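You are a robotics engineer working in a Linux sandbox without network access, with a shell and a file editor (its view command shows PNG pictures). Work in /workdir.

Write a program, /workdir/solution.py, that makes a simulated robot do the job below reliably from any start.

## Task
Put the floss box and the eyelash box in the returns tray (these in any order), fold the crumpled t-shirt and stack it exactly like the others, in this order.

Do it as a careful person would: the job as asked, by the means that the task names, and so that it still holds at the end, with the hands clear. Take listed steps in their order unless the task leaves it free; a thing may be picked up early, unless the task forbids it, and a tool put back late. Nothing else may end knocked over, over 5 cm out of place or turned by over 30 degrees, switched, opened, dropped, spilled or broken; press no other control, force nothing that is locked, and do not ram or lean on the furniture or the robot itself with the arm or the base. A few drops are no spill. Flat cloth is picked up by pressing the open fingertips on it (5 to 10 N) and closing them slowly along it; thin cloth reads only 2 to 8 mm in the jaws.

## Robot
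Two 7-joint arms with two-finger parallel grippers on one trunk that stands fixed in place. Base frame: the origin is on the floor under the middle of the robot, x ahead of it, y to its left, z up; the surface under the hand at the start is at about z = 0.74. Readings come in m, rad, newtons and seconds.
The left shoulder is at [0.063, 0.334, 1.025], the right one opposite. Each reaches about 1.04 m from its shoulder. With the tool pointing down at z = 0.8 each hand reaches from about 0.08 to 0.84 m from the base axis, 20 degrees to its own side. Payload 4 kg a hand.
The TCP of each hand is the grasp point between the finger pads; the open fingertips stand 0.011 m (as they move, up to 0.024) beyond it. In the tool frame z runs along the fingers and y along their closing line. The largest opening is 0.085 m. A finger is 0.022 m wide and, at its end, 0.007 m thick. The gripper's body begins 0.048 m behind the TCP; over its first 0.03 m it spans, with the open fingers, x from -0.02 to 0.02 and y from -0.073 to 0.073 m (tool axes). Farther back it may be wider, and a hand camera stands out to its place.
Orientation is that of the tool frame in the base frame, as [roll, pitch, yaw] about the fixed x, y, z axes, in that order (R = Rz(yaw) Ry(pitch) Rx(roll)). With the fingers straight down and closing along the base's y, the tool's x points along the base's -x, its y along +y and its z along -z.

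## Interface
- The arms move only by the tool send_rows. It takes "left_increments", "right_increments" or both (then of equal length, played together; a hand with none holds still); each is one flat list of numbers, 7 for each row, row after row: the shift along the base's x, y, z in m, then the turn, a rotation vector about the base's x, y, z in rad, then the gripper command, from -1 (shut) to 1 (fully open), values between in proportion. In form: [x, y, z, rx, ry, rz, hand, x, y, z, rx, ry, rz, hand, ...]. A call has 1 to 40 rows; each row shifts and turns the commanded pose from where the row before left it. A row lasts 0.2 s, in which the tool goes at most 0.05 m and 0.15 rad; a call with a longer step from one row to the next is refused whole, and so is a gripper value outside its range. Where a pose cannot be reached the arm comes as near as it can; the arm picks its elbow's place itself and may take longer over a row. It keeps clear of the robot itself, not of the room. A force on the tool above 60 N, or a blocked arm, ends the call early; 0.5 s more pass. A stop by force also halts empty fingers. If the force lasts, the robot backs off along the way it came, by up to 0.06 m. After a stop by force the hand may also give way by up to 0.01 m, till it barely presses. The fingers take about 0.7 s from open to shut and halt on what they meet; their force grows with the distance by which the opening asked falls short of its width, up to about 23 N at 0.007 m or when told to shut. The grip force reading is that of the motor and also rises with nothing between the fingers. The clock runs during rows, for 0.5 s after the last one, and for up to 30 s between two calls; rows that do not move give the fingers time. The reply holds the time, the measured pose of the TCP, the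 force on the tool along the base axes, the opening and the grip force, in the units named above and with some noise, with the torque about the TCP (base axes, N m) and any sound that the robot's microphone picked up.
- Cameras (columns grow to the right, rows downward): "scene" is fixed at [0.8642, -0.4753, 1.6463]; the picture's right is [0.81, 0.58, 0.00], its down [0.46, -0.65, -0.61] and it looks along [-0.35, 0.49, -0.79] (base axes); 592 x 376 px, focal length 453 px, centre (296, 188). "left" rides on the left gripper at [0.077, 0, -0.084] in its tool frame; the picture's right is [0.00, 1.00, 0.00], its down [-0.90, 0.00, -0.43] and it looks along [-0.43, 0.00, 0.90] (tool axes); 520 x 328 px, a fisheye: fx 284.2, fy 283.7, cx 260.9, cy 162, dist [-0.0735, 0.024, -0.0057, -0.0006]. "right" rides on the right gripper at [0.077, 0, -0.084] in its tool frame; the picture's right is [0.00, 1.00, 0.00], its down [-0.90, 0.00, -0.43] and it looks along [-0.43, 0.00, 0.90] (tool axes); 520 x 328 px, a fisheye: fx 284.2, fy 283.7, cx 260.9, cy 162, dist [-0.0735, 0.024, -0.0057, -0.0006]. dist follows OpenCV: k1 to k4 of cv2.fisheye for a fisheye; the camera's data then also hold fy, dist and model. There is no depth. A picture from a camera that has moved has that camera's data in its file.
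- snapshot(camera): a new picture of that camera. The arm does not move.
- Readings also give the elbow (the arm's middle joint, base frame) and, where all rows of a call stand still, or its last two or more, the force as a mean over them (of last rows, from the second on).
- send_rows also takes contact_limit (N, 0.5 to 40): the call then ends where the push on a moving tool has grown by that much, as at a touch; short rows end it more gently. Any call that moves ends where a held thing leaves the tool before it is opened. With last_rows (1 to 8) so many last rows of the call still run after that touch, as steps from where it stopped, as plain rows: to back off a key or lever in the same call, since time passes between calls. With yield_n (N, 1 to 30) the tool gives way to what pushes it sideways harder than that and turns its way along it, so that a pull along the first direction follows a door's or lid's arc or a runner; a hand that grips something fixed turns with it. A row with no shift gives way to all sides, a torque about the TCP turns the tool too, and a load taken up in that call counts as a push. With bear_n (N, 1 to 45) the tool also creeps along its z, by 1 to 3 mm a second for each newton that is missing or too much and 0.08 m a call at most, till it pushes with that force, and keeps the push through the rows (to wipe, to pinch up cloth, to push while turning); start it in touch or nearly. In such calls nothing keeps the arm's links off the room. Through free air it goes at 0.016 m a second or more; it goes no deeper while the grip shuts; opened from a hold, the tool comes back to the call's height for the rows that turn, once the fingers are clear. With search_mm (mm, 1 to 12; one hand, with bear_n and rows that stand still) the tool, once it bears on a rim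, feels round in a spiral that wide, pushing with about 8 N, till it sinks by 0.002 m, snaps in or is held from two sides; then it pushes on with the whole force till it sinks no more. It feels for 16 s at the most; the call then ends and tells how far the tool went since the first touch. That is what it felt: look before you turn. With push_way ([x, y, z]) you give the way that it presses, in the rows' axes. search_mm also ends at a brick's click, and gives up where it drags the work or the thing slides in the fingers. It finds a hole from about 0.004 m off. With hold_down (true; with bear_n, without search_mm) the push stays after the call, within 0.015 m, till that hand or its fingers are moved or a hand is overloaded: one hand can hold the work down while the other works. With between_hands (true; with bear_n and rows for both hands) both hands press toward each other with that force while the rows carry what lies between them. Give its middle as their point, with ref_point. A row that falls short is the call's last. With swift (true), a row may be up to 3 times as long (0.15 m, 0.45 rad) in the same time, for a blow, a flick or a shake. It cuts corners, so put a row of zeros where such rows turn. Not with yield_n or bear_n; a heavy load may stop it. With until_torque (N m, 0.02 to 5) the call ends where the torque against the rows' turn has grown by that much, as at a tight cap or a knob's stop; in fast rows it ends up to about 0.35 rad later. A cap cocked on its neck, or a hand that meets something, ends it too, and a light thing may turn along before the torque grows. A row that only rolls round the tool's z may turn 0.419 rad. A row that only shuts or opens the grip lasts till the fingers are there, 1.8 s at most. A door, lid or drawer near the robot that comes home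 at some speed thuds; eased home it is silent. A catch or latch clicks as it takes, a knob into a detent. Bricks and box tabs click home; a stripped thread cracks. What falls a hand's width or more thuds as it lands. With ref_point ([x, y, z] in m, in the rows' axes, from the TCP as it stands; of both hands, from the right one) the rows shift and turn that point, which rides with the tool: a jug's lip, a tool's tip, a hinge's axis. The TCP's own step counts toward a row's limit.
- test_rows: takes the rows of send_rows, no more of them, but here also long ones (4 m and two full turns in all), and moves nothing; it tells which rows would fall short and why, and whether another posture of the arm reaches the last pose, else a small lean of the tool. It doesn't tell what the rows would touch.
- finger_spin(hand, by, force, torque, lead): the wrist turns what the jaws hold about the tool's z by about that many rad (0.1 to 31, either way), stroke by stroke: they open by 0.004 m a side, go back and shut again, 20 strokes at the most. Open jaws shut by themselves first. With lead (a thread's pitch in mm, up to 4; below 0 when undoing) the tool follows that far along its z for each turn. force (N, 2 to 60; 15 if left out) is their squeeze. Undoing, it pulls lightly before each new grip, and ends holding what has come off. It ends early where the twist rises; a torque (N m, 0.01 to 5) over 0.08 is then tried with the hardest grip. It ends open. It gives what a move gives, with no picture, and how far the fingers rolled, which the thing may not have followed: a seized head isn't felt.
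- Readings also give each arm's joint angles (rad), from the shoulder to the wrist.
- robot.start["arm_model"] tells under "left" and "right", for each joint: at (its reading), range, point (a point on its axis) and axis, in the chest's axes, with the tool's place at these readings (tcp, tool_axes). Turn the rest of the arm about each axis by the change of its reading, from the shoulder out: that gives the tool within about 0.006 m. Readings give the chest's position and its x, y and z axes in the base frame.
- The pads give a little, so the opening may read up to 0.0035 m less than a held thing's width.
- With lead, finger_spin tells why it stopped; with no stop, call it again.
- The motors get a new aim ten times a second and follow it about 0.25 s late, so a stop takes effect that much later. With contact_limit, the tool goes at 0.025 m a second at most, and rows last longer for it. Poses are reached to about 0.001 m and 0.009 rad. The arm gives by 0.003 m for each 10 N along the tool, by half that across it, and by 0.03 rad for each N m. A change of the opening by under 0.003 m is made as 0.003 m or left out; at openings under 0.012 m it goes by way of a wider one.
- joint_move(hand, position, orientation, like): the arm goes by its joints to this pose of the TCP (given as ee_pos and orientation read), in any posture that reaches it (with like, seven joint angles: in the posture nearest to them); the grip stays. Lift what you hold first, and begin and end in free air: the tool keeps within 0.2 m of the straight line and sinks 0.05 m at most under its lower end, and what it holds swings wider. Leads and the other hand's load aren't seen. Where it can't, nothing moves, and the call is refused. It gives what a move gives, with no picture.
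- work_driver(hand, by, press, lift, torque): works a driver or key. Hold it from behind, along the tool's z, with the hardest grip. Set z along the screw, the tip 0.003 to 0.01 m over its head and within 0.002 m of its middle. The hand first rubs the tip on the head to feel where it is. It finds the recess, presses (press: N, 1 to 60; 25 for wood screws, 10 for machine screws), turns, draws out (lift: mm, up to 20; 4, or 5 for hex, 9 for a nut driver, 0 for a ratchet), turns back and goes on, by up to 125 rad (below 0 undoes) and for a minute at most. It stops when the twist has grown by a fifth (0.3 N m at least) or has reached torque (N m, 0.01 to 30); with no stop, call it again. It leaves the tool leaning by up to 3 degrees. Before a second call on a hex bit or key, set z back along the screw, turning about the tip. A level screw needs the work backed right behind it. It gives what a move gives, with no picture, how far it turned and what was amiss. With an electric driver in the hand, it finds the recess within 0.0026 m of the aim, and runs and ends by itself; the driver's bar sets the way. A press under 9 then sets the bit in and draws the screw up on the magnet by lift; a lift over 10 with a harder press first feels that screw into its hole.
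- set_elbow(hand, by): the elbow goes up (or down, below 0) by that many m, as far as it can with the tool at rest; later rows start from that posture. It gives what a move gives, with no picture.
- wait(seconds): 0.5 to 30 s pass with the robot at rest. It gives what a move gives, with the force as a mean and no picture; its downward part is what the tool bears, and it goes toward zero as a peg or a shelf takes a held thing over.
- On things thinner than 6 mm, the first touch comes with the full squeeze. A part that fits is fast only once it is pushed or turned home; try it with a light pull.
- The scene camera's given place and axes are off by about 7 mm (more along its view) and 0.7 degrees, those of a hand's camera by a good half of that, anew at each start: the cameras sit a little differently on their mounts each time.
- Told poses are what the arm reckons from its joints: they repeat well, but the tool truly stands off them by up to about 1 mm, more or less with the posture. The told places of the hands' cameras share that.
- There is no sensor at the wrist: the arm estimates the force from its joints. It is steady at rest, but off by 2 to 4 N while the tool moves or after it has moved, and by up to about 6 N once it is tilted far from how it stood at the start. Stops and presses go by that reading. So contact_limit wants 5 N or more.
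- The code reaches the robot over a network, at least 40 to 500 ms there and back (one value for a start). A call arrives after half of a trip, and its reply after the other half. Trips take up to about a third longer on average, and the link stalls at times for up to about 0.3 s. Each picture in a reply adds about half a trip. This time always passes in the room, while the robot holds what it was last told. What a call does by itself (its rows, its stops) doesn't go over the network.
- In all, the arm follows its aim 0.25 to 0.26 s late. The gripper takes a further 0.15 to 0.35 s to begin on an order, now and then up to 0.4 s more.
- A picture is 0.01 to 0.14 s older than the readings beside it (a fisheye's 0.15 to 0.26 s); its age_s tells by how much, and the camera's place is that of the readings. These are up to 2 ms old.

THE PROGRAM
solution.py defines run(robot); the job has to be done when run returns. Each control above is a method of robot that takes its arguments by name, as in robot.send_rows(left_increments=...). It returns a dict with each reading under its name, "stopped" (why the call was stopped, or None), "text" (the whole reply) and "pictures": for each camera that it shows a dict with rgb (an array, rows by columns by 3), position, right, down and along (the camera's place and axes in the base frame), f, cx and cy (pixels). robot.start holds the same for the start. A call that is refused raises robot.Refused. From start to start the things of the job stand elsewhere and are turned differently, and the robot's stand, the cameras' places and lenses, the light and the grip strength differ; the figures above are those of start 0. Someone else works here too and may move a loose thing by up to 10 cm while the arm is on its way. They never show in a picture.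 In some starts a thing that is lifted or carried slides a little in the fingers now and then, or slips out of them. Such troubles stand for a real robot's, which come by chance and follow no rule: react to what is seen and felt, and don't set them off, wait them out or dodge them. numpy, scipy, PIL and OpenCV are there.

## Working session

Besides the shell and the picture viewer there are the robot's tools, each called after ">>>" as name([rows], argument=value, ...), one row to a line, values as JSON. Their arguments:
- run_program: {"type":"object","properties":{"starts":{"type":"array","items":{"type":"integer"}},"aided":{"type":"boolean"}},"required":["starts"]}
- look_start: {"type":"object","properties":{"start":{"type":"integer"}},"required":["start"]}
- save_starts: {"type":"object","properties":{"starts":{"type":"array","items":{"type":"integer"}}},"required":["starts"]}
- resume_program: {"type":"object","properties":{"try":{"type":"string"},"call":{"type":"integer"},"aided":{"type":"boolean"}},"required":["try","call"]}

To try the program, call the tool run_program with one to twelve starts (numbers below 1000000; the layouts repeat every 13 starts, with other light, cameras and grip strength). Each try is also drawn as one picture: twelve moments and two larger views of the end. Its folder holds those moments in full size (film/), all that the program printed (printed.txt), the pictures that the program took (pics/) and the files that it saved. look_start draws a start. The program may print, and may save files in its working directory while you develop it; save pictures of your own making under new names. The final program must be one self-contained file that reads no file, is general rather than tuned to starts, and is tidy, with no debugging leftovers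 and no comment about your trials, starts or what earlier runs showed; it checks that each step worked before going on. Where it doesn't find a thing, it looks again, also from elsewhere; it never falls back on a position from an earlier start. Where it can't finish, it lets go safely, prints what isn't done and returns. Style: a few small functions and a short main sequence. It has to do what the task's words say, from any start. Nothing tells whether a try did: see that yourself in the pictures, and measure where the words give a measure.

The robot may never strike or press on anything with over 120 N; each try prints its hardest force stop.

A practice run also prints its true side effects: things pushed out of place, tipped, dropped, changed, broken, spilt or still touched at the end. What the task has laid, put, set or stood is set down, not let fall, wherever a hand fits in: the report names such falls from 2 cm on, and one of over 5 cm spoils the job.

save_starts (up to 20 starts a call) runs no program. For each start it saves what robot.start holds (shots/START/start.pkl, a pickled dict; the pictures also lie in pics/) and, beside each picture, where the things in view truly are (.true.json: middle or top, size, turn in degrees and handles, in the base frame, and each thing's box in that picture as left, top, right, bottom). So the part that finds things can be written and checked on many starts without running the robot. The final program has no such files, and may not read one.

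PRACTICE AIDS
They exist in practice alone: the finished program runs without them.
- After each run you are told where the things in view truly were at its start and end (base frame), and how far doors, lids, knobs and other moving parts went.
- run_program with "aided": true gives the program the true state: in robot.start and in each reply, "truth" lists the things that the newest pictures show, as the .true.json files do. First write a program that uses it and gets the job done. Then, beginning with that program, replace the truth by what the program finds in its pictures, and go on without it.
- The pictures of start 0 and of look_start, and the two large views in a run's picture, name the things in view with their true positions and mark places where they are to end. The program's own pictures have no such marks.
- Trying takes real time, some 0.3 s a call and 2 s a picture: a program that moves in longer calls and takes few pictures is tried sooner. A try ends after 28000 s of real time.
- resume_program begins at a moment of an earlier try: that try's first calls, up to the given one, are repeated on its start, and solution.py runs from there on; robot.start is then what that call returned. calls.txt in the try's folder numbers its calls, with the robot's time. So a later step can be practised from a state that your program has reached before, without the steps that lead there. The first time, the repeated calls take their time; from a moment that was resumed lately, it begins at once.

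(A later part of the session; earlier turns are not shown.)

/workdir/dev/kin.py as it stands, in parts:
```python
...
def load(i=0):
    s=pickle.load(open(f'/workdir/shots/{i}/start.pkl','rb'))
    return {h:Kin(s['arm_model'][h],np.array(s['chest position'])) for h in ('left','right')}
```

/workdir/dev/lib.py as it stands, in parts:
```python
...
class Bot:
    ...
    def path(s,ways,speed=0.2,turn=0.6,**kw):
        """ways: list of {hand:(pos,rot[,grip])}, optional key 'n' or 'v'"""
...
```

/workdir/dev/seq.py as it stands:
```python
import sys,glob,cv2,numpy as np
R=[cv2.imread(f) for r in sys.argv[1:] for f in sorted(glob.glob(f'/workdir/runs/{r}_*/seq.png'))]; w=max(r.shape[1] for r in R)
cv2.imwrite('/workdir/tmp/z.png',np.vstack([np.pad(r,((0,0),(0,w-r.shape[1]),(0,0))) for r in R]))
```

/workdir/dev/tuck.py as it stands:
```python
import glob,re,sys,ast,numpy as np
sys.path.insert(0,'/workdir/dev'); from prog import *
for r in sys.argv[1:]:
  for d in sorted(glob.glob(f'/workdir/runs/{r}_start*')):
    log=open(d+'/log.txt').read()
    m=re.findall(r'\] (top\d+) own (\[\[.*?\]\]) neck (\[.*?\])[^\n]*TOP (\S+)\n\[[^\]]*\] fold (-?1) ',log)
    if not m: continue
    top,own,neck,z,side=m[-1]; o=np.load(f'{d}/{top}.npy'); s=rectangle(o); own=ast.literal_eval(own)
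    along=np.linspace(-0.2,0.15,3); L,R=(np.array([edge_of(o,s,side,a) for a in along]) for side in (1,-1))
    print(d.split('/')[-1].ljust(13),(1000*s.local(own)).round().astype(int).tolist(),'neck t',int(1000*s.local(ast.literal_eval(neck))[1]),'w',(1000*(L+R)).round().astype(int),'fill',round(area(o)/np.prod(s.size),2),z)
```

>>> run_program(starts=[494,495,496,497,498,499,502,503,504,505,506,511], aided=true)

```text
start 494: the program ran to its end; ended at 289 s after 160 calls; force stops 0; side effects: none; picture: runs/047_start494/film.png
truly, at the start (base frame, m): floss box middle [0.592, 0.32, 0.752], turned 15.0 degrees; returns top [0.767, 0.358, 0.744], turned -89.0 degrees; eyelash box middle [0.583, -0.277, 0.75], turned -165.0 degrees; pink t-shirt middle [0.746, 0.118, 0.752], its own corners (two of the hem, then the upper outer ends) [[0.893, 0.18, 0.762], [0.693, 0.121, 0.771], [0.688, -0.119, 0.741], [0.626, 0.206, 0.753]], the middle of its top edge [0.801, 0.107, 0.742], 42% lying open; returns tray middle [0.767, 0.358, 0.76], turned -89.0 degrees
truly, at the end (base frame, m): floss box middle [0.808, 0.359, 0.756], turned 91.0 degrees; returns top [0.767, 0.358, 0.744], turned -89.0 degrees; eyelash box middle [0.729, 0.356, 0.754], turned -179.0 degrees; pink t-shirt middle [0.813, -0.267, 0.814], its own corners (two of the hem, then the upper outer ends) [[0.936, -0.196, 0.81], [0.877, -0.335, 0.812], [0.864, -0.288, 0.813], [0.849, -0.284, 0.818]], the middle of its top edge [0.915, -0.312, 0.804], 31% lying open; folded pink t-shirt middle [0.824, -0.273, 0.792], turned -111.0 degrees; folded pink t-shirt middle [0.822, -0.273, 0.771], turned -110.0 degrees; folded pink t-shirt middle [0.825, -0.278, 0.75], turned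 -112.0 degrees; returns tray middle [0.767, 0.358, 0.76], turned -89.0 degrees

start 495: the program ran to its end; ended at 395 s after 177 calls; force stops 0; side effects: none; picture: runs/047_start495/film.png
truly, at the start (base frame, m): floss box middle [0.56, 0.291, 0.752], turned -7.0 degrees; returns top [0.754, 0.329, 0.744], turned -75.0 degrees; eyelash box middle [0.607, -0.238, 0.75], turned 172.0 degrees; pink t-shirt middle [0.715, 0.03, 0.752], its own corners (two of the hem, then the upper outer ends) [[0.812, 0.156, 0.763], [0.667, 0.007, 0.771], [0.78, -0.206, 0.741], [0.568, 0.048, 0.753]], the middle of its top edge [0.769, 0.047, 0.742], 42% lying open; returns tray middle [0.754, 0.329, 0.76], turned -75.0 degrees; folded pink t-shirt middle [0.821, -0.352, 0.792], turned -107.0 degrees; folded pink t-shirt middle [0.819, -0.355, 0.771], turned -106.0 degrees
truly, at the end (base frame, m): floss box middle [0.789, 0.337, 0.756], turned 105.0 degrees; returns top [0.754, 0.329, 0.744], turned -75.0 degrees; eyelash box middle [0.715, 0.317, 0.754], turned -165.0 degrees; pink t-shirt middle [0.814, -0.354, 0.816], its own corners (two of the hem, then the upper outer ends) [[0.907, -0.316, 0.805], [0.874, -0.432, 0.811], [0.858, -0.345, 0.819], [0.875, -0.39, 0.819]], the middle of its top edge [0.917, -0.383, 0.804], 27% lying open; folded pink t-shirt middle [0.821, -0.352, 0.792], turned -107.0 degrees; folded pink t-shirt middle [0.819, -0.355, 0.771], turned -106.0 degrees; folded pink t-shirt middle [0.823, -0.36, 0.75], turned -108.0 degrees; returns tray middle [0.754, 0.329, 0.76], turned -75.0 degrees

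start 496: the program ran to its end; ended at 260 s after 147 calls; force stops 0; side effects: none; picture: runs/047_start496/film.png
truly, at the start (base frame, m): floss box middle [0.573, 0.348, 0.752], turned 25.0 degrees; returns top [0.758, 0.358, 0.744], turned -56.0 degrees; eyelash box middle [0.572, -0.317, 0.75], turned -167.0 degrees; pink t-shirt middle [0.672, 0.094, 0.752], its own corners (two of the hem, then the upper outer ends) [[0.812, 0.171, 0.763], [0.619, 0.092, 0.771], [0.637, -0.148, 0.741], [0.544, 0.169, 0.753]], the middle of its top edge [0.728, 0.088, 0.742], 42% lying open; returns tray middle [0.758, 0.358, 0.76], turned -56.0 degrees
truly, at the end (base frame, m): floss box middle [0.791, 0.381, 0.756], turned 124.0 degrees; returns top [0.758, 0.358, 0.744], turned -56.0 degrees; eyelash box middle [0.726, 0.334, 0.754], turned -146.0 degrees; pink t-shirt middle [0.84, -0.246, 0.816], its own corners (two of the hem, then the upper outer ends) [[0.901, -0.177, 0.804], [0.928, -0.283, 0.804], [0.901, -0.226, 0.808], [0.913, -0.268, 0.812]], the middle of its top edge [0.948, -0.218, 0.804], 28% lying open; folded pink t-shirt middle [0.849, -0.242, 0.792], turned -80.0 degrees; folded pink t-shirt middle [0.849, -0.237, 0.771], turned -79.0 degrees; folded pink t-shirt middle [0.857, -0.242, 0.75], turned -81.0 degrees; returns tray middle [0.758, 0.358, 0.76], turned -56.0 degrees

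start 497: the program ran to its end; ended at 325 s after 171 calls; force stops 0; side effects: none; picture: runs/047_start497/film.png
truly, at the start (base frame, m): floss box middle [0.562, 0.297, 0.752], turned -5.0 degrees; returns top [0.746, 0.31, 0.744], turned -76.0 degrees; eyelash box middle [0.604, -0.387, 0.75], turned -173.0 degrees; pink t-shirt middle [0.701, 0.046, 0.752], its own corners (two of the hem, then the upper outer ends) [[0.856, 0.083, 0.762], [0.649, 0.058, 0.771], [0.603, -0.178, 0.741], [0.597, 0.153, 0.753]], the middle of its top edge [0.753, 0.026, 0.742], 42% lying open; returns tray middle [0.746, 0.31, 0.76], turned -76.0 degrees
truly, at the end (base frame, m): floss box middle [0.784, 0.32, 0.756], turned 104.0 degrees; returns top [0.746, 0.31, 0.744], turned -76.0 degrees; eyelash box middle [0.707, 0.3, 0.754], turned -166.0 degrees; pink t-shirt middle [0.86, -0.251, 0.817], its own corners (two of the hem, then the upper outer ends) [[0.952, -0.218, 0.805], [0.925, -0.294, 0.807], [0.916, -0.278, 0.812], [0.916, -0.288, 0.815]], the middle of its top edge [0.964, -0.286, 0.804], 28% lying open; folded pink t-shirt middle [0.872, -0.254, 0.792], turned -107.0 degrees; folded pink t-shirt middle [0.869, -0.257, 0.771], turned -106.0 degrees; folded pink t-shirt middle [0.873, -0.262, 0.75], turned -108.0 degrees; returns tray middle [0.746, 0.31, 0.76], turned -76.0 degrees
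Trying again: the eyelash box is not in the fingers

start 498: the program ran to its end; ended at 282 s after 149 calls; force stops 0; side effects: none; picture: runs/047_start498/film.png
truly, at the start (base frame, m): floss box middle [0.588, 0.247, 0.752], turned -18.0 degrees; returns top [0.753, 0.304, 0.744], turned -64.0 degrees; eyelash box middle [0.616, -0.31, 0.75], turned 159.0 degrees; pink t-shirt middle [0.743, 0.032, 0.752], its own corners (two of the hem, then the upper outer ends) [[0.894, 0.083, 0.762], [0.69, 0.04, 0.771], [0.666, -0.2, 0.741], [0.63, 0.129, 0.753]], the middle of its top edge [0.797, 0.017, 0.742], 42% lying open; returns tray middle [0.753, 0.304, 0.76], turned -64.0 degrees
truly, at the end (base frame, m): floss box middle [0.787, 0.322, 0.756], turned 116.0 degrees; returns top [0.753, 0.304, 0.744], turned -64.0 degrees; eyelash box middle [0.719, 0.291, 0.754], turned -154.0 degrees; pink t-shirt middle [0.836, -0.406, 0.817], its own corners (two of the hem, then the upper outer ends) [[0.898, -0.333, 0.806], [0.919, -0.448, 0.805], [0.895, -0.387, 0.809], [0.878, -0.385, 0.82]], the middle of its top edge [0.956, -0.422, 0.804], 29% lying open; folded pink t-shirt middle [0.856, -0.404, 0.792], turned -79.0 degrees; folded pink t-shirt middle [0.856, -0.399, 0.771], turned -78.0 degrees; folded pink t-shirt middle [0.864, -0.403, 0.75], turned -81.0 degrees; returns tray middle [0.753, 0.304, 0.76], turned -64.0 degrees

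start 499: the program ran to its end; ended at 298 s after 130 calls; force stops 0; side effects: none; picture: runs/047_start499/film.png
truly, at the start (base frame, m): floss box middle [0.583, 0.322, 0.752], turned -11.0 degrees; returns top [0.747, 0.352, 0.744], turned -57.0 degrees; eyelash box middle [0.573, -0.231, 0.75], turned -143.0 degrees; pink t-shirt middle [0.677, 0.02, 0.752], its own corners (two of the hem, then the upper outer ends) [[0.791, 0.131, 0.763], [0.626, 0.004, 0.771], [0.708, -0.222, 0.741], [0.533, 0.058, 0.753]], the middle of its top edge [0.732, 0.03, 0.742], 42% lying open; returns tray middle [0.747, 0.352, 0.76], turned -57.0 degrees
truly, at the end (base frame, m): floss box middle [0.777, 0.376, 0.756], turned 123.0 degrees; returns top [0.747, 0.352, 0.744], turned -57.0 degrees; eyelash box middle [0.711, 0.332, 0.754], turned -147.0 degrees; pink t-shirt middle [0.793, -0.358, 0.816], its own corners (two of the hem, then the upper outer ends) [[0.844, -0.319, 0.804], [0.863, -0.38, 0.804], [0.867, -0.413, 0.81], [0.852, -0.334, 0.819]], the middle of its top edge [0.915, -0.345, 0.804], 31% lying open; folded pink t-shirt middle [0.808, -0.348, 0.792], turned -87.0 degrees; folded pink t-shirt middle [0.809, -0.345, 0.771], turned -86.0 degrees; folded pink t-shirt middle [0.816, -0.352, 0.75], turned -89.0 degrees; returns tray middle [0.747, 0.352, 0.76], turned -57.0 degrees

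start 502: the program ran to its end; ended at 340 s after 160 calls; force stops 0; side effects: none; picture: runs/047_start502/film.png
truly, at the start (base frame, m): floss box middle [0.552, 0.221, 0.752], turned -20.0 degrees; returns top [0.719, 0.387, 0.744], turned -89.0 degrees; eyelash box middle [0.6, -0.345, 0.75], turned -172.0 degrees; pink t-shirt middle [0.77, 0.035, 0.752], its own corners (two of the hem, then the upper outer ends) [[0.924, 0.075, 0.763], [0.717, 0.046, 0.771], [0.677, -0.191, 0.741], [0.664, 0.14, 0.753]], the middle of its top edge [0.822, 0.016, 0.742], 42% lying open; returns tray middle [0.719, 0.387, 0.76], turned -89.0 degrees; folded pink t-shirt middle [0.865, -0.284, 0.792], turned -112.0 degrees; folded pink t-shirt middle [0.862, -0.283, 0.771], turned -111.0 degrees
truly, at the end (base frame, m): floss box middle [0.759, 0.389, 0.756], turned 90.0 degrees; returns top [0.719, 0.387, 0.744], turned -89.0 degrees; eyelash box middle [0.683, 0.39, 0.754], turned -180.0 degrees; pink t-shirt middle [0.851, -0.275, 0.817], its own corners (two of the hem, then the upper outer ends) [[0.949, -0.265, 0.805], [0.905, -0.325, 0.804], [0.885, -0.279, 0.827], [0.888, -0.321, 0.826]], the middle of its top edge [0.948, -0.303, 0.804], 27% lying open; folded pink t-shirt middle [0.865, -0.284, 0.792], turned -112.0 degrees; folded pink t-shirt middle [0.862, -0.283, 0.771], turned -111.0 degrees; folded pink t-shirt middle [0.866, -0.289, 0.75], turned -113.0 degrees; returns tray middle [0.719, 0.387, 0.76], turned -89.0 degrees
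Trying again: the eyelash box is not in the fingers

start 503: the program ran to its end; ended at 286 s after 145 calls; force stops 0; side effects: none; picture: runs/047_start503/film.png
truly, at the start (base frame, m): floss box middle [0.563, 0.392, 0.752], turned 8.0 degrees; returns top [0.753, 0.48, 0.744], turned -81.0 degrees; eyelash box middle [0.567, -0.233, 0.75], turned 164.0 degrees; pink t-shirt middle [0.652, 0.161, 0.752], its own corners (two of the hem, then the upper outer ends) [[0.773, 0.264, 0.763], [0.6, 0.148, 0.771], [0.666, -0.083, 0.741], [0.511, 0.209, 0.753]], the middle of its top edge [0.708, 0.166, 0.742], 41% lying open; returns tray middle [0.753, 0.48, 0.76], turned -81.0 degrees
truly, at the end (base frame, m): floss box middle [0.793, 0.486, 0.756], turned 99.0 degrees; returns top [0.753, 0.48, 0.744], turned -81.0 degrees; eyelash box middle [0.716, 0.477, 0.754], turned -171.0 degrees; pink t-shirt middle [0.839, -0.279, 0.815], its own corners (two of the hem, then the upper outer ends) [[0.895, -0.191, 0.806], [0.941, -0.27, 0.806], [0.892, -0.281, 0.825], [0.886, -0.262, 0.818]], the middle of its top edge [0.933, -0.213, 0.804], 29% lying open; folded pink t-shirt middle [0.846, -0.267, 0.792], turned -56.0 degrees; folded pink t-shirt middle [0.843, -0.272, 0.771], turned -55.0 degrees; folded pink t-shirt middle [0.852, -0.274, 0.75], turned -57.0 degrees; returns tray middle [0.753, 0.48, 0.76], turned -81.0 degrees

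start 504: the program ran to its end; ended at 285 s after 161 calls; force stops 0; side effects: none; picture: runs/047_start504/film.png
truly, at the start (base frame, m): floss box middle [0.578, 0.235, 0.752], turned -15.0 degrees; returns top [0.739, 0.258, 0.744], turned -108.0 degrees; eyelash box middle [0.573, -0.362, 0.75], turned 164.0 degrees; pink t-shirt middle [0.743, -0.013, 0.752], its own corners (two of the hem, then the upper outer ends) [[0.876, 0.074, 0.763], [0.69, -0.019, 0.771], [0.726, -0.257, 0.741], [0.61, 0.053, 0.753]], the middle of its top edge [0.799, -0.015, 0.742], 42% lying open; folded pink t-shirt middle [0.76, -0.456, 0.792], turned -85.0 degrees; folded pink t-shirt middle [0.761, -0.452, 0.771], turned -84.0 degrees; folded pink t-shirt middle [0.768, -0.459, 0.75], turned -87.0 degrees
truly, at the end (base frame, m): floss box middle [0.772, 0.248, 0.756], turned 73.0 degrees; returns top [0.739, 0.258, 0.744], turned -108.0 degrees; eyelash box middle [0.698, 0.272, 0.754], turned -18.0 degrees; pink t-shirt middle [0.75, -0.457, 0.816], its own corners (two of the hem, then the upper outer ends) [[0.823, -0.38, 0.805], [0.833, -0.499, 0.806], [0.801, -0.439, 0.809], [0.797, -0.416, 0.824]], the middle of its top edge [0.863, -0.476, 0.804], 28% lying open; folded pink t-shirt middle [0.761, -0.456, 0.792], turned -85.0 degrees; folded pink t-shirt middle [0.761, -0.452, 0.771], turned -84.0 degrees; folded pink t-shirt middle [0.768, -0.459, 0.75], turned -87.0 degrees; returns tray middle [0.739, 0.258, 0.76], turned -108.0 degrees

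start 505: the program ran to its end; ended at 269 s after 151 calls; force stops 0; side effects: none; picture: runs/047_start505/film.png
truly, at the start (base frame, m): floss box middle [0.565, 0.236, 0.752], turned 15.0 degrees; returns top [0.745, 0.4, 0.744], turned -109.0 degrees; eyelash box middle [0.614, -0.287, 0.75], turned -179.0 degrees; pink t-shirt middle [0.701, 0.024, 0.752], its own corners (two of the hem, then the upper outer ends) [[0.836, 0.109, 0.762], [0.648, 0.019, 0.771], [0.68, -0.219, 0.741], [0.568, 0.092, 0.753]], the middle of its top edge [0.757, 0.022, 0.742], 42% lying open; returns tray middle [0.745, 0.4, 0.76], turned -109.0 degrees; folded pink t-shirt middle [0.807, -0.368, 0.792], turned -95.0 degrees
truly, at the end (base frame, m): floss box middle [0.783, 0.39, 0.756], turned 72.0 degrees; returns top [0.745, 0.4, 0.744], turned -109.0 degrees; eyelash box middle [0.707, 0.413, 0.754], turned -19.0 degrees; pink t-shirt middle [0.794, -0.373, 0.815], its own corners (two of the hem, then the upper outer ends) [[0.875, -0.312, 0.804], [0.863, -0.433, 0.804], [0.862, -0.41, 0.815], [0.855, -0.375, 0.817]], the middle of its top edge [0.899, -0.368, 0.804], 31% lying open; folded pink t-shirt middle [0.808, -0.368, 0.792], turned -95.0 degrees; folded pink t-shirt middle [0.806, -0.371, 0.771], turned -93.0 degrees; folded pink t-shirt middle [0.812, -0.379, 0.75], turned -96.0 degrees; returns tray middle [0.745, 0.4, 0.76], turned -109.0 degrees

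start 506: the program ran to its end; ended at 283 s after 144 calls; force stops 0; side effects: none; picture: runs/047_start506/film.png
truly, at the start (base frame, m): floss box middle [0.604, 0.231, 0.752], turned -15.0 degrees; returns top [0.728, 0.4, 0.744], turned -92.0 degrees; eyelash box middle [0.571, -0.399, 0.75], turned 153.0 degrees; pink t-shirt middle [0.658, 0.046, 0.752], its own corners (two of the hem, then the upper outer ends) [[0.799, 0.119, 0.763], [0.604, 0.045, 0.771], [0.617, -0.196, 0.741], [0.532, 0.124, 0.753]], the middle of its top edge [0.713, 0.039, 0.742], 42% lying open; returns tray middle [0.728, 0.4, 0.76], turned -92.0 degrees; folded pink t-shirt middle [0.829, -0.346, 0.792], turned -122.0 degrees; folded pink t-shirt middle [0.826, -0.341, 0.771], turned -121.0 degrees; folded pink t-shirt middle [0.828, -0.349, 0.75], turned -123.0 degrees
truly, at the end (base frame, m): floss box middle [0.771, 0.404, 0.756], turned 88.0 degrees; returns top [0.728, 0.4, 0.744], turned -92.0 degrees; eyelash box middle [0.694, 0.409, 0.754], turned 178.0 degrees; pink t-shirt middle [0.803, -0.343, 0.819], its own corners (two of the hem, then the upper outer ends) [[0.867, -0.328, 0.804], [0.846, -0.416, 0.804], [0.855, -0.353, 0.804], [0.864, -0.378, 0.812]], the middle of its top edge [0.905, -0.394, 0.805], 28% lying open; folded pink t-shirt middle [0.83, -0.346, 0.792], turned -122.0 degrees; folded pink t-shirt middle [0.826, -0.341, 0.771], turned -121.0 degrees; folded pink t-shirt middle [0.828, -0.349, 0.75], turned -123.0 degrees; returns tray middle [0.728, 0.4, 0.76], turned -92.0 degrees

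start 511: the program ran to its end; ended at 361 s after 169 calls; force stops 0; side effects: none; picture: runs/047_start511/film.png
truly, at the start (base frame, m): floss box middle [0.588, 0.247, 0.752], turned -18.0 degrees; returns top [0.753, 0.304, 0.744], turned -64.0 degrees; eyelash box middle [0.616, -0.31, 0.75], turned 159.0 degrees; pink t-shirt middle [0.743, 0.032, 0.752], its own corners (two of the hem, then the upper outer ends) [[0.894, 0.083, 0.762], [0.69, 0.04, 0.771], [0.666, -0.2, 0.741], [0.63, 0.129, 0.753]], the middle of its top edge [0.797, 0.017, 0.742], 42% lying open; returns tray middle [0.753, 0.304, 0.76], turned -64.0 degrees
truly, at the end (base frame, m): floss box middle [0.787, 0.321, 0.756], turned 115.0 degrees; returns top [0.753, 0.304, 0.744], turned -64.0 degrees; eyelash box middle [0.715, 0.286, 0.754], turned -154.0 degrees; pink t-shirt middle [0.836, -0.404, 0.815], its own corners (two of the hem, then the upper outer ends) [[0.88, -0.288, 0.763], [0.918, -0.429, 0.804], [0.895, -0.393, 0.815], [0.891, -0.383, 0.818]], the middle of its top edge [0.944, -0.406, 0.804], 29% lying open; folded pink t-shirt middle [0.856, -0.404, 0.792], turned -79.0 degrees; folded pink t-shirt middle [0.856, -0.399, 0.771], turned -78.0 degrees; folded pink t-shirt middle [0.864, -0.403, 0.75], turned -81.0 degrees; returns tray middle [0.753, 0.304, 0.76], turned -64.0 degrees
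Trying again: the eyelash box is not in the fingers
```

```bash
cd /workdir; python3 dev/seq.py 047; for d in runs/047_*; do echo == $d; grep -E "\] fold|result|TRUE 0|TRUE 2|strip|\] lay|push" $d/log.txt | cut -d']' -f2- | cut -c1-200; done
```

```text
== runs/047_start494
 fold -1 [0.508 0.095] -2.3 0.247 bulge 0.0021
 fold 1 [0.506 0.069] 0.0 0.19 bulge 0.0022
 strip [0.722 0.069] 0.3 [0.446 0.194] [0.19  0.188 0.18  0.172 0.164 0.152] 0.86
 lay 0.058 [-0. -0.]
 result 0 [-0.117 -0.107] [0.109 0.114]
 TRUE 0 [[-115, -79], [-113, 86], [71, 126], [97, -94]] neck [97, -5] own [[76, 116], [69, -42], [42, -1], [29, -2]] top 0.846
 push 1 0.05
 push -1 0.085
 push -1 0.05
 result 1 [-0.117 -0.099] [0.112 0.114]
 result 2 [-0.118 -0.102] [0.112 0.113]
 TRUE 2 [[-115, -78], [-114, 87], [71, 125], [97, -93]] neck [99, -4] own [[77, 112], [72, -39], [43, 0], [27, -1]] top 0.843
== runs/047_start495
 fold -1 [0.504 0.036] -2.4 0.25 bulge 0.0121
 fold -1 [0.508 0.027] 0.0 0.246 bulge 0.0121
 fold -1 [0.512 0.026] -3.2 0.234 bulge 0.0106
 fold 1 [ 0.51  -0.008] 1.3 0.178 bulge 0.0034
 strip [ 0.725 -0.01 ] -1.8 [0.444 0.188] [0.178 0.174 0.168 0.16  0.154 0.148] 0.83
 lay 0.046 [0.033 0.015]
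 result 0 [-0.111 -0.107] [0.11  0.103]
 TRUE 0 [[-107, 71], [-106, -88], [80, 106], [98, -95]] neck [97, 0] own [[67, 59], [73, -73], [33, 16], [62, -22]] top 0.846
 push 1 0.085
 push 1 0.05
 push -1 0.085
 push -1 0.05
 result 1 [-0.11  -0.096] [0.11  0.093]
 result 2 [-0.11  -0.097] [0.114 0.096]
 TRUE 2 [[-109, 70], [-106, -89], [82, 98], [98, -94]] neck [101, -2] own [[72, 60], [74, -61], [33, 18], [63, -21]] top 0.844
== runs/047_start496
 fold -1 [0.501 0.11 ] -1.6 0.246 bulge 0.0031
 fold 1 [0.494 0.089] -0.8 0.176 bulge 0.0014
 strip [0.71  0.081] -2.3 [0.446 0.18 ] [0.176 0.174 0.17  0.168 0.156 0.144] 0.87
 lay 0.058 [-0. -0.]
 result 0 [-0.114 -0.098] [0.117 0.108]
 TRUE 0 [[-114, 73], [-107, -90], [85, 111], [103, -76]] neck [99, 9] own [[62, 55], [71, -53], [53, 7], [58, -35]] top 0.845
 push 1 0.085
 push 1 0.05
 result 1 [-0.113 -0.099] [0.117 0.099]
 result 2 [-0.115 -0.099] [0.117 0.099]
 TRUE 2 [[-115, 72], [-108, -91], [91, 99], [103, -75]] neck [102, 6] own [[62, 55], [71, -54], [54, 7], [59, -37]] top 0.845
== runs/047_start497
 fold -1 [0.498 0.083] 0.5 0.248 bulge 0.0018
 fold 1 [0.499 0.055] 2.9 0.18 bulge 0.0014
 strip [0.713 0.063] 2.0 [0.443 0.185] [0.18  0.176 0.172 0.168 0.158 0.156] 0.88
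 lay 0.058 [-0. -0.]
 result 0 [-0.116 -0.096] [0.111 0.106]
 TRUE 0 [[-115, 85], [-109, -86], [73, 112], [106, -83]] neck [97, -1] own [[61, 60], [62, -25], [50, -10], [54, -18]] top 0.845
 push 1 0.05
 result 1 [-0.116 -0.096] [0.112 0.097]
 result 2 [-0.116 -0.095] [0.108 0.1  ]
 TRUE 2 [[-114, 84], [-109, -85], [76, 108], [103, -86]] neck [98, -5] own [[66, 57], [63, -24], [49, -11], [52, -21]] top 0.844
== runs/047_start498
 fold 1 [ 0.512 -0.047] 2.9 0.246 bulge 0.0024
 fold -1 [ 0.51 -0.03] 2.3 0.18 bulge 0.0018
 strip [ 0.724 -0.018] 3.1 [0.442 0.189] [0.18  0.178 0.172 0.164 0.156 0.146] 0.85
 lay 0.008 [0.082 0.038]
 result 0 [-0.116 -0.109] [0.109 0.102]
 TRUE 0 [[-107, 80], [-106, -76], [78, 86], [101, -93]] neck [95, -38] own [[55, 61], [49, -57], [42, 9], [26, 16]] top 0.852
 push -1 0.085
 push -1 0.05
 result 1 [-0.116 -0.1  ] [0.109 0.104]
 result 2 [-0.118 -0.103] [0.109 0.103]
 TRUE 2 [[-112, -71], [-110, 79], [77, 87], [102, -90]] neck [95, -37] own [[55, 62], [53, -55], [42, 9], [25, 14]] top 0.849
== runs/047_start499
 fold -1 [0.509 0.057] -1.0 0.24 bulge 0.0026
 fold 1 [0.512 0.023] 3.3 0.182 bulge 0.0031
 strip [0.723 0.026] -0.5 [0.442 0.188] [0.182 0.182 0.178 0.176 0.166 0.16 ] 0.88
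 lay 0.058 [-0. -0.]
 result 0 [-0.118 -0.117] [0.112 0.099]
 TRUE 0 [[-112, -89], [-105, 94], [70, -111], [81, 99]] neck [110, -2] own [[38, 27], [52, -38], [55, -74], [45, 12]] top 0.852
 push -1 0.05
 result 1 [-0.118 -0.11 ] [0.112 0.099]
 result 2 [-0.119 -0.11 ] [0.11  0.102]
 TRUE 2 [[-112, -90], [-109, 95], [63, -109], [74, 107]] neck [107, -3] own [[37, 27], [53, -35], [56, -68], [45, 12]] top 0.843
== runs/047_start502
 fold -1 [0.503 0.115] -3.8 0.243 bulge 0.0025
 fold 1 [0.502 0.088] -2.0 0.179 bulge 0.0022
 strip [0.717 0.082] -0.8 [0.448 0.182] [0.18  0.176 0.17  0.164 0.158 0.15 ] 0.87
 lay 0.048 [0.027 0.013]
 result 0 [-0.117 -0.088] [0.103 0.111]
 TRUE 0 [[-112, 84], [-105, -84], [86, 103], [88, -78]] neck [85, 20] own [[64, 51], [55, -21], [17, 14], [35, -23]] top 0.849
 push 1 0.085
 push 1 0.05
 result 1 [-0.117 -0.089] [0.103 0.099]
 result 2 [-0.118 -0.092] [0.103 0.099]
 TRUE 2 [[-113, 84], [-108, -83], [82, 98], [86, -83]] neck [84, 13] own [[71, 49], [52, -23], [17, 12], [35, -26]] top 0.843
== runs/047_start503
 fold -1 [0.5   0.156] -1.4 0.248 bulge 0.0028
 fold 1 [0.499 0.125] 1.3 0.182 bulge 0.0031
 strip [0.716 0.129] 0.2 [0.445 0.196] [0.182 0.178 0.168 0.158 0.154 0.146] 0.81
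 lay 0.022 [0.082 0.038]
 result 0 [-0.117 -0.096] [0.116 0.103]
 TRUE 0 [[-113, 68], [-107, -88], [79, 106], [102, -88]] neck [104, 0] own [[83, 37], [78, -55], [30, -42], [40, -19]] top 0.843
 push 1 0.05
 result 1 [-0.117 -0.096] [0.116 0.102]
 result 2 [-0.119 -0.098] [0.114 0.101]
 TRUE 2 [[-115, 68], [-113, -88], [79, 102], [102, -90]] neck [103, -4] own [[84, 35], [78, -56], [31, -38], [37, -19]] top 0.837
== runs/047_start504
 fold 1 [ 0.507 -0.103] 3.2 0.25 bulge 0.0022
 fold -1 [ 0.508 -0.073] -0.6 0.188 bulge 0.0017
 strip [ 0.72  -0.072] 1.2 [0.438 0.2  ] [0.188 0.18  0.174 0.166 0.156 0.148] 0.81
 lay 0.048 [0.027 0.013]
 result 0 [-0.118 -0.11 ] [0.116 0.103]
 TRUE 0 [[-114, -83], [-110, 71], [90, 101], [102, -90]] neck [100, -26] own [[67, 75], [60, -45], [40, 12], [41, 42]] top 0.847
 push 1 0.085
 push 1 0.05
 push -1 0.05
 result 1 [-0.116 -0.095] [0.116 0.1  ]
 result 2 [-0.117 -0.098] [0.118 0.1  ]
 TRUE 2 [[-114, -84], [-112, 72], [90, 95], [102, -86]] neck [101, -29] own [[69, 70], [69, -49], [42, 13], [40, 37]] top 0.844
== runs/047_start505
 fold -1 [0.5   0.033] -0.9 0.256 bulge 0.0048
 fold 1 [0.505 0.009] 1.7 0.202 bulge 0.002
 strip [0.721 0.011] -0.3 [0.448 0.216] [0.202 0.198 0.194 0.188 0.184 0.184] 0.85
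 lay 0.058 [-0. -0.]
 result 0 [-0.117 -0.117] [0.102 0.121]
 TRUE 0 [[-110, 79], [-102, -102], [71, 123], [75, -113]] neck [90, 12] own [[61, 69], [61, -60], [59, -36], [49, 2]] top 0.841
 push 1 0.05
 push -1 0.05
 result 1 [-0.116 -0.114] [0.106 0.099]
 result 2 [-0.117 -0.114] [0.106 0.105]
 TRUE 2 [[-109, 80], [-102, -102], [71, -113], [72, 108]] neck [92, 8] own [[63, 62], [61, -60], [58, -37], [48, -3]] top 0.841
== runs/047_start506
 fold -1 [0.503 0.085] -5.6 0.246 bulge 0.002
 fold 1 [0.503 0.056] -1.3 0.186 bulge 0.0014
 strip [0.718 0.055] -0.4 [0.446 0.19 ] [0.186 0.182 0.178 0.176 0.176 0.172] 0.89
 lay 0.026 [0.082 0.038]
 result 0 [-0.12  -0.113] [0.107 0.099]
 TRUE 0 [[-115, 79], [-104, -92], [70, 88], [91, -83]] neck [85, -9] own [[23, 35], [52, -45], [27, 6], [48, -9]] top 0.856
 push -1 0.05
 result 1 [-0.121 -0.098] [0.106 0.099]
 result 2 [-0.122 -0.102] [0.106 0.101]
 TRUE 2 [[-116, 80], [-110, -94], [68, 90], [92, -82]] neck [90, 0] own [[23, 35], [52, -50], [26, 8], [47, -9]] top 0.846
== runs/047_start511
 fold 1 [ 0.507 -0.05 ] 3.7 0.244 bulge 0.0043
 fold -1 [ 0.508 -0.017] 0.0 0.178 bulge 0.0037
 strip [ 0.72  -0.019] -0.6 [0.442 0.198] [0.18  0.172 0.164 0.152 0.146 0.14 ] 0.78
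 lay 0.018 [0.082 0.038]
 result 0 [-0.119 -0.103] [0.101 0.114]
 TRUE 0 [[-115, -71], [-113, 80], [70, 105], [81, -102]] neck [90, -13] own [[45, 110], [55, -40], [41, 1], [38, 18]] top 0.852
 push 1 0.05
 push -1 0.05
 result 1 [-0.119 -0.097] [0.101 0.115]
 result 2 [-0.119 -0.099] [0.1   0.115]
 TRUE 2 [[-119, -73], [-115, 79], [72, 96], [81, -99]] neck [86, -19] own [[46, 109], [56, -36], [40, 3], [38, 14]] top 0.843
```

View /workdir/tmp/z.png

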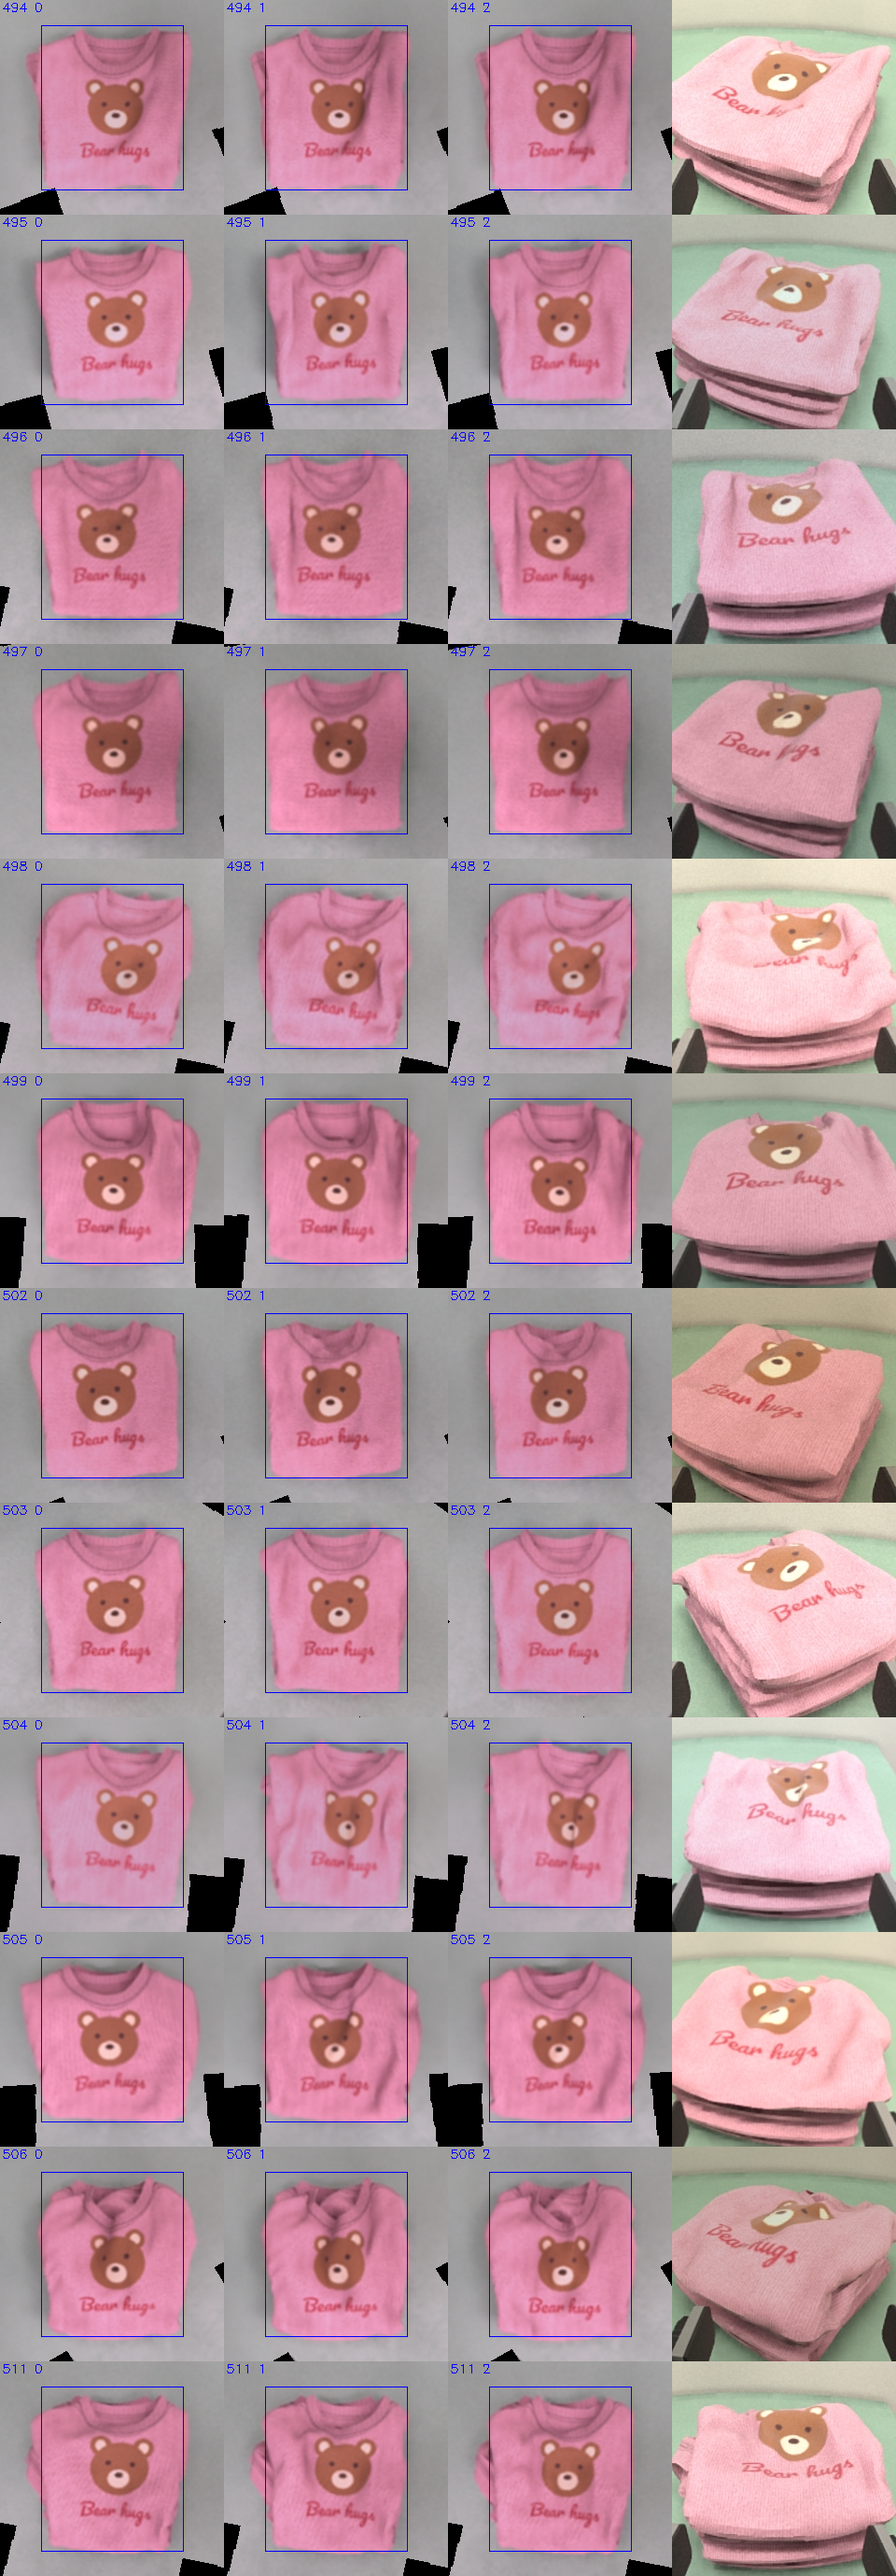

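```bash
cd /workdir; python3 dev/tuck.py 047; python3 - <<'E'
import glob,cv2,numpy as np,sys
sys.path.insert(0,'dev'); from prog import *
def crop(f,w=100):
    o=np.load(f[:-3]+'npy'); c=o.mean(0); im=np.pad(cv2.imread(f),((200,200),(200,200),(0,0)))
    r=int(359-(c[0]-.4)/.002)+200; q=int(699-(c[1]+.7)/.002)+200; return im[r-130:r+130,q-w:q+w].copy()
R=[]
for k in (498,504,502,511,494,506,499):
    fs=sorted(glob.glob(f'runs/047_start{k}/top*.png'))[-3:]; col=np.vstack([crop(f) for f in fs]); cv2.putText(col,str(k),(2,12),0,.45,(255,0,0),1); R.append(col)
fs=sorted(glob.glob(f'runs/047_start495/top*.png'))[-4:-1]; R.append(np.vstack([crop(f) for f in fs]))
cv2.imwrite('tmp/z.png',np.hstack(R))
E
```

```text
Traceback (most recent call last):
  File "/workdir/dev/tuck.py", line 9, in <module>
    along=np.linspace(-0.2,0.15,3); L,R=(np.array([edge_of(o,s,side,a) for a in along]) for side in (1,-1))
                                    ^^^
  File "/workdir/dev/tuck.py", line 9, in <genexpr>
    along=np.linspace(-0.2,0.15,3); L,R=(np.array([edge_of(o,s,side,a) for a in along]) for side in (1,-1))
                                                   ~~~~~~~^^^^^^^^^^^^
  File "/workdir/dev/prog.py", line 784, in edge_of
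    return np.array([np.max(side * t[abs(s - place) < 0.004], initial=0) for place in along])
                                                                                      ^^^^^
TypeError: 'numpy.float64' object is not iterable
```

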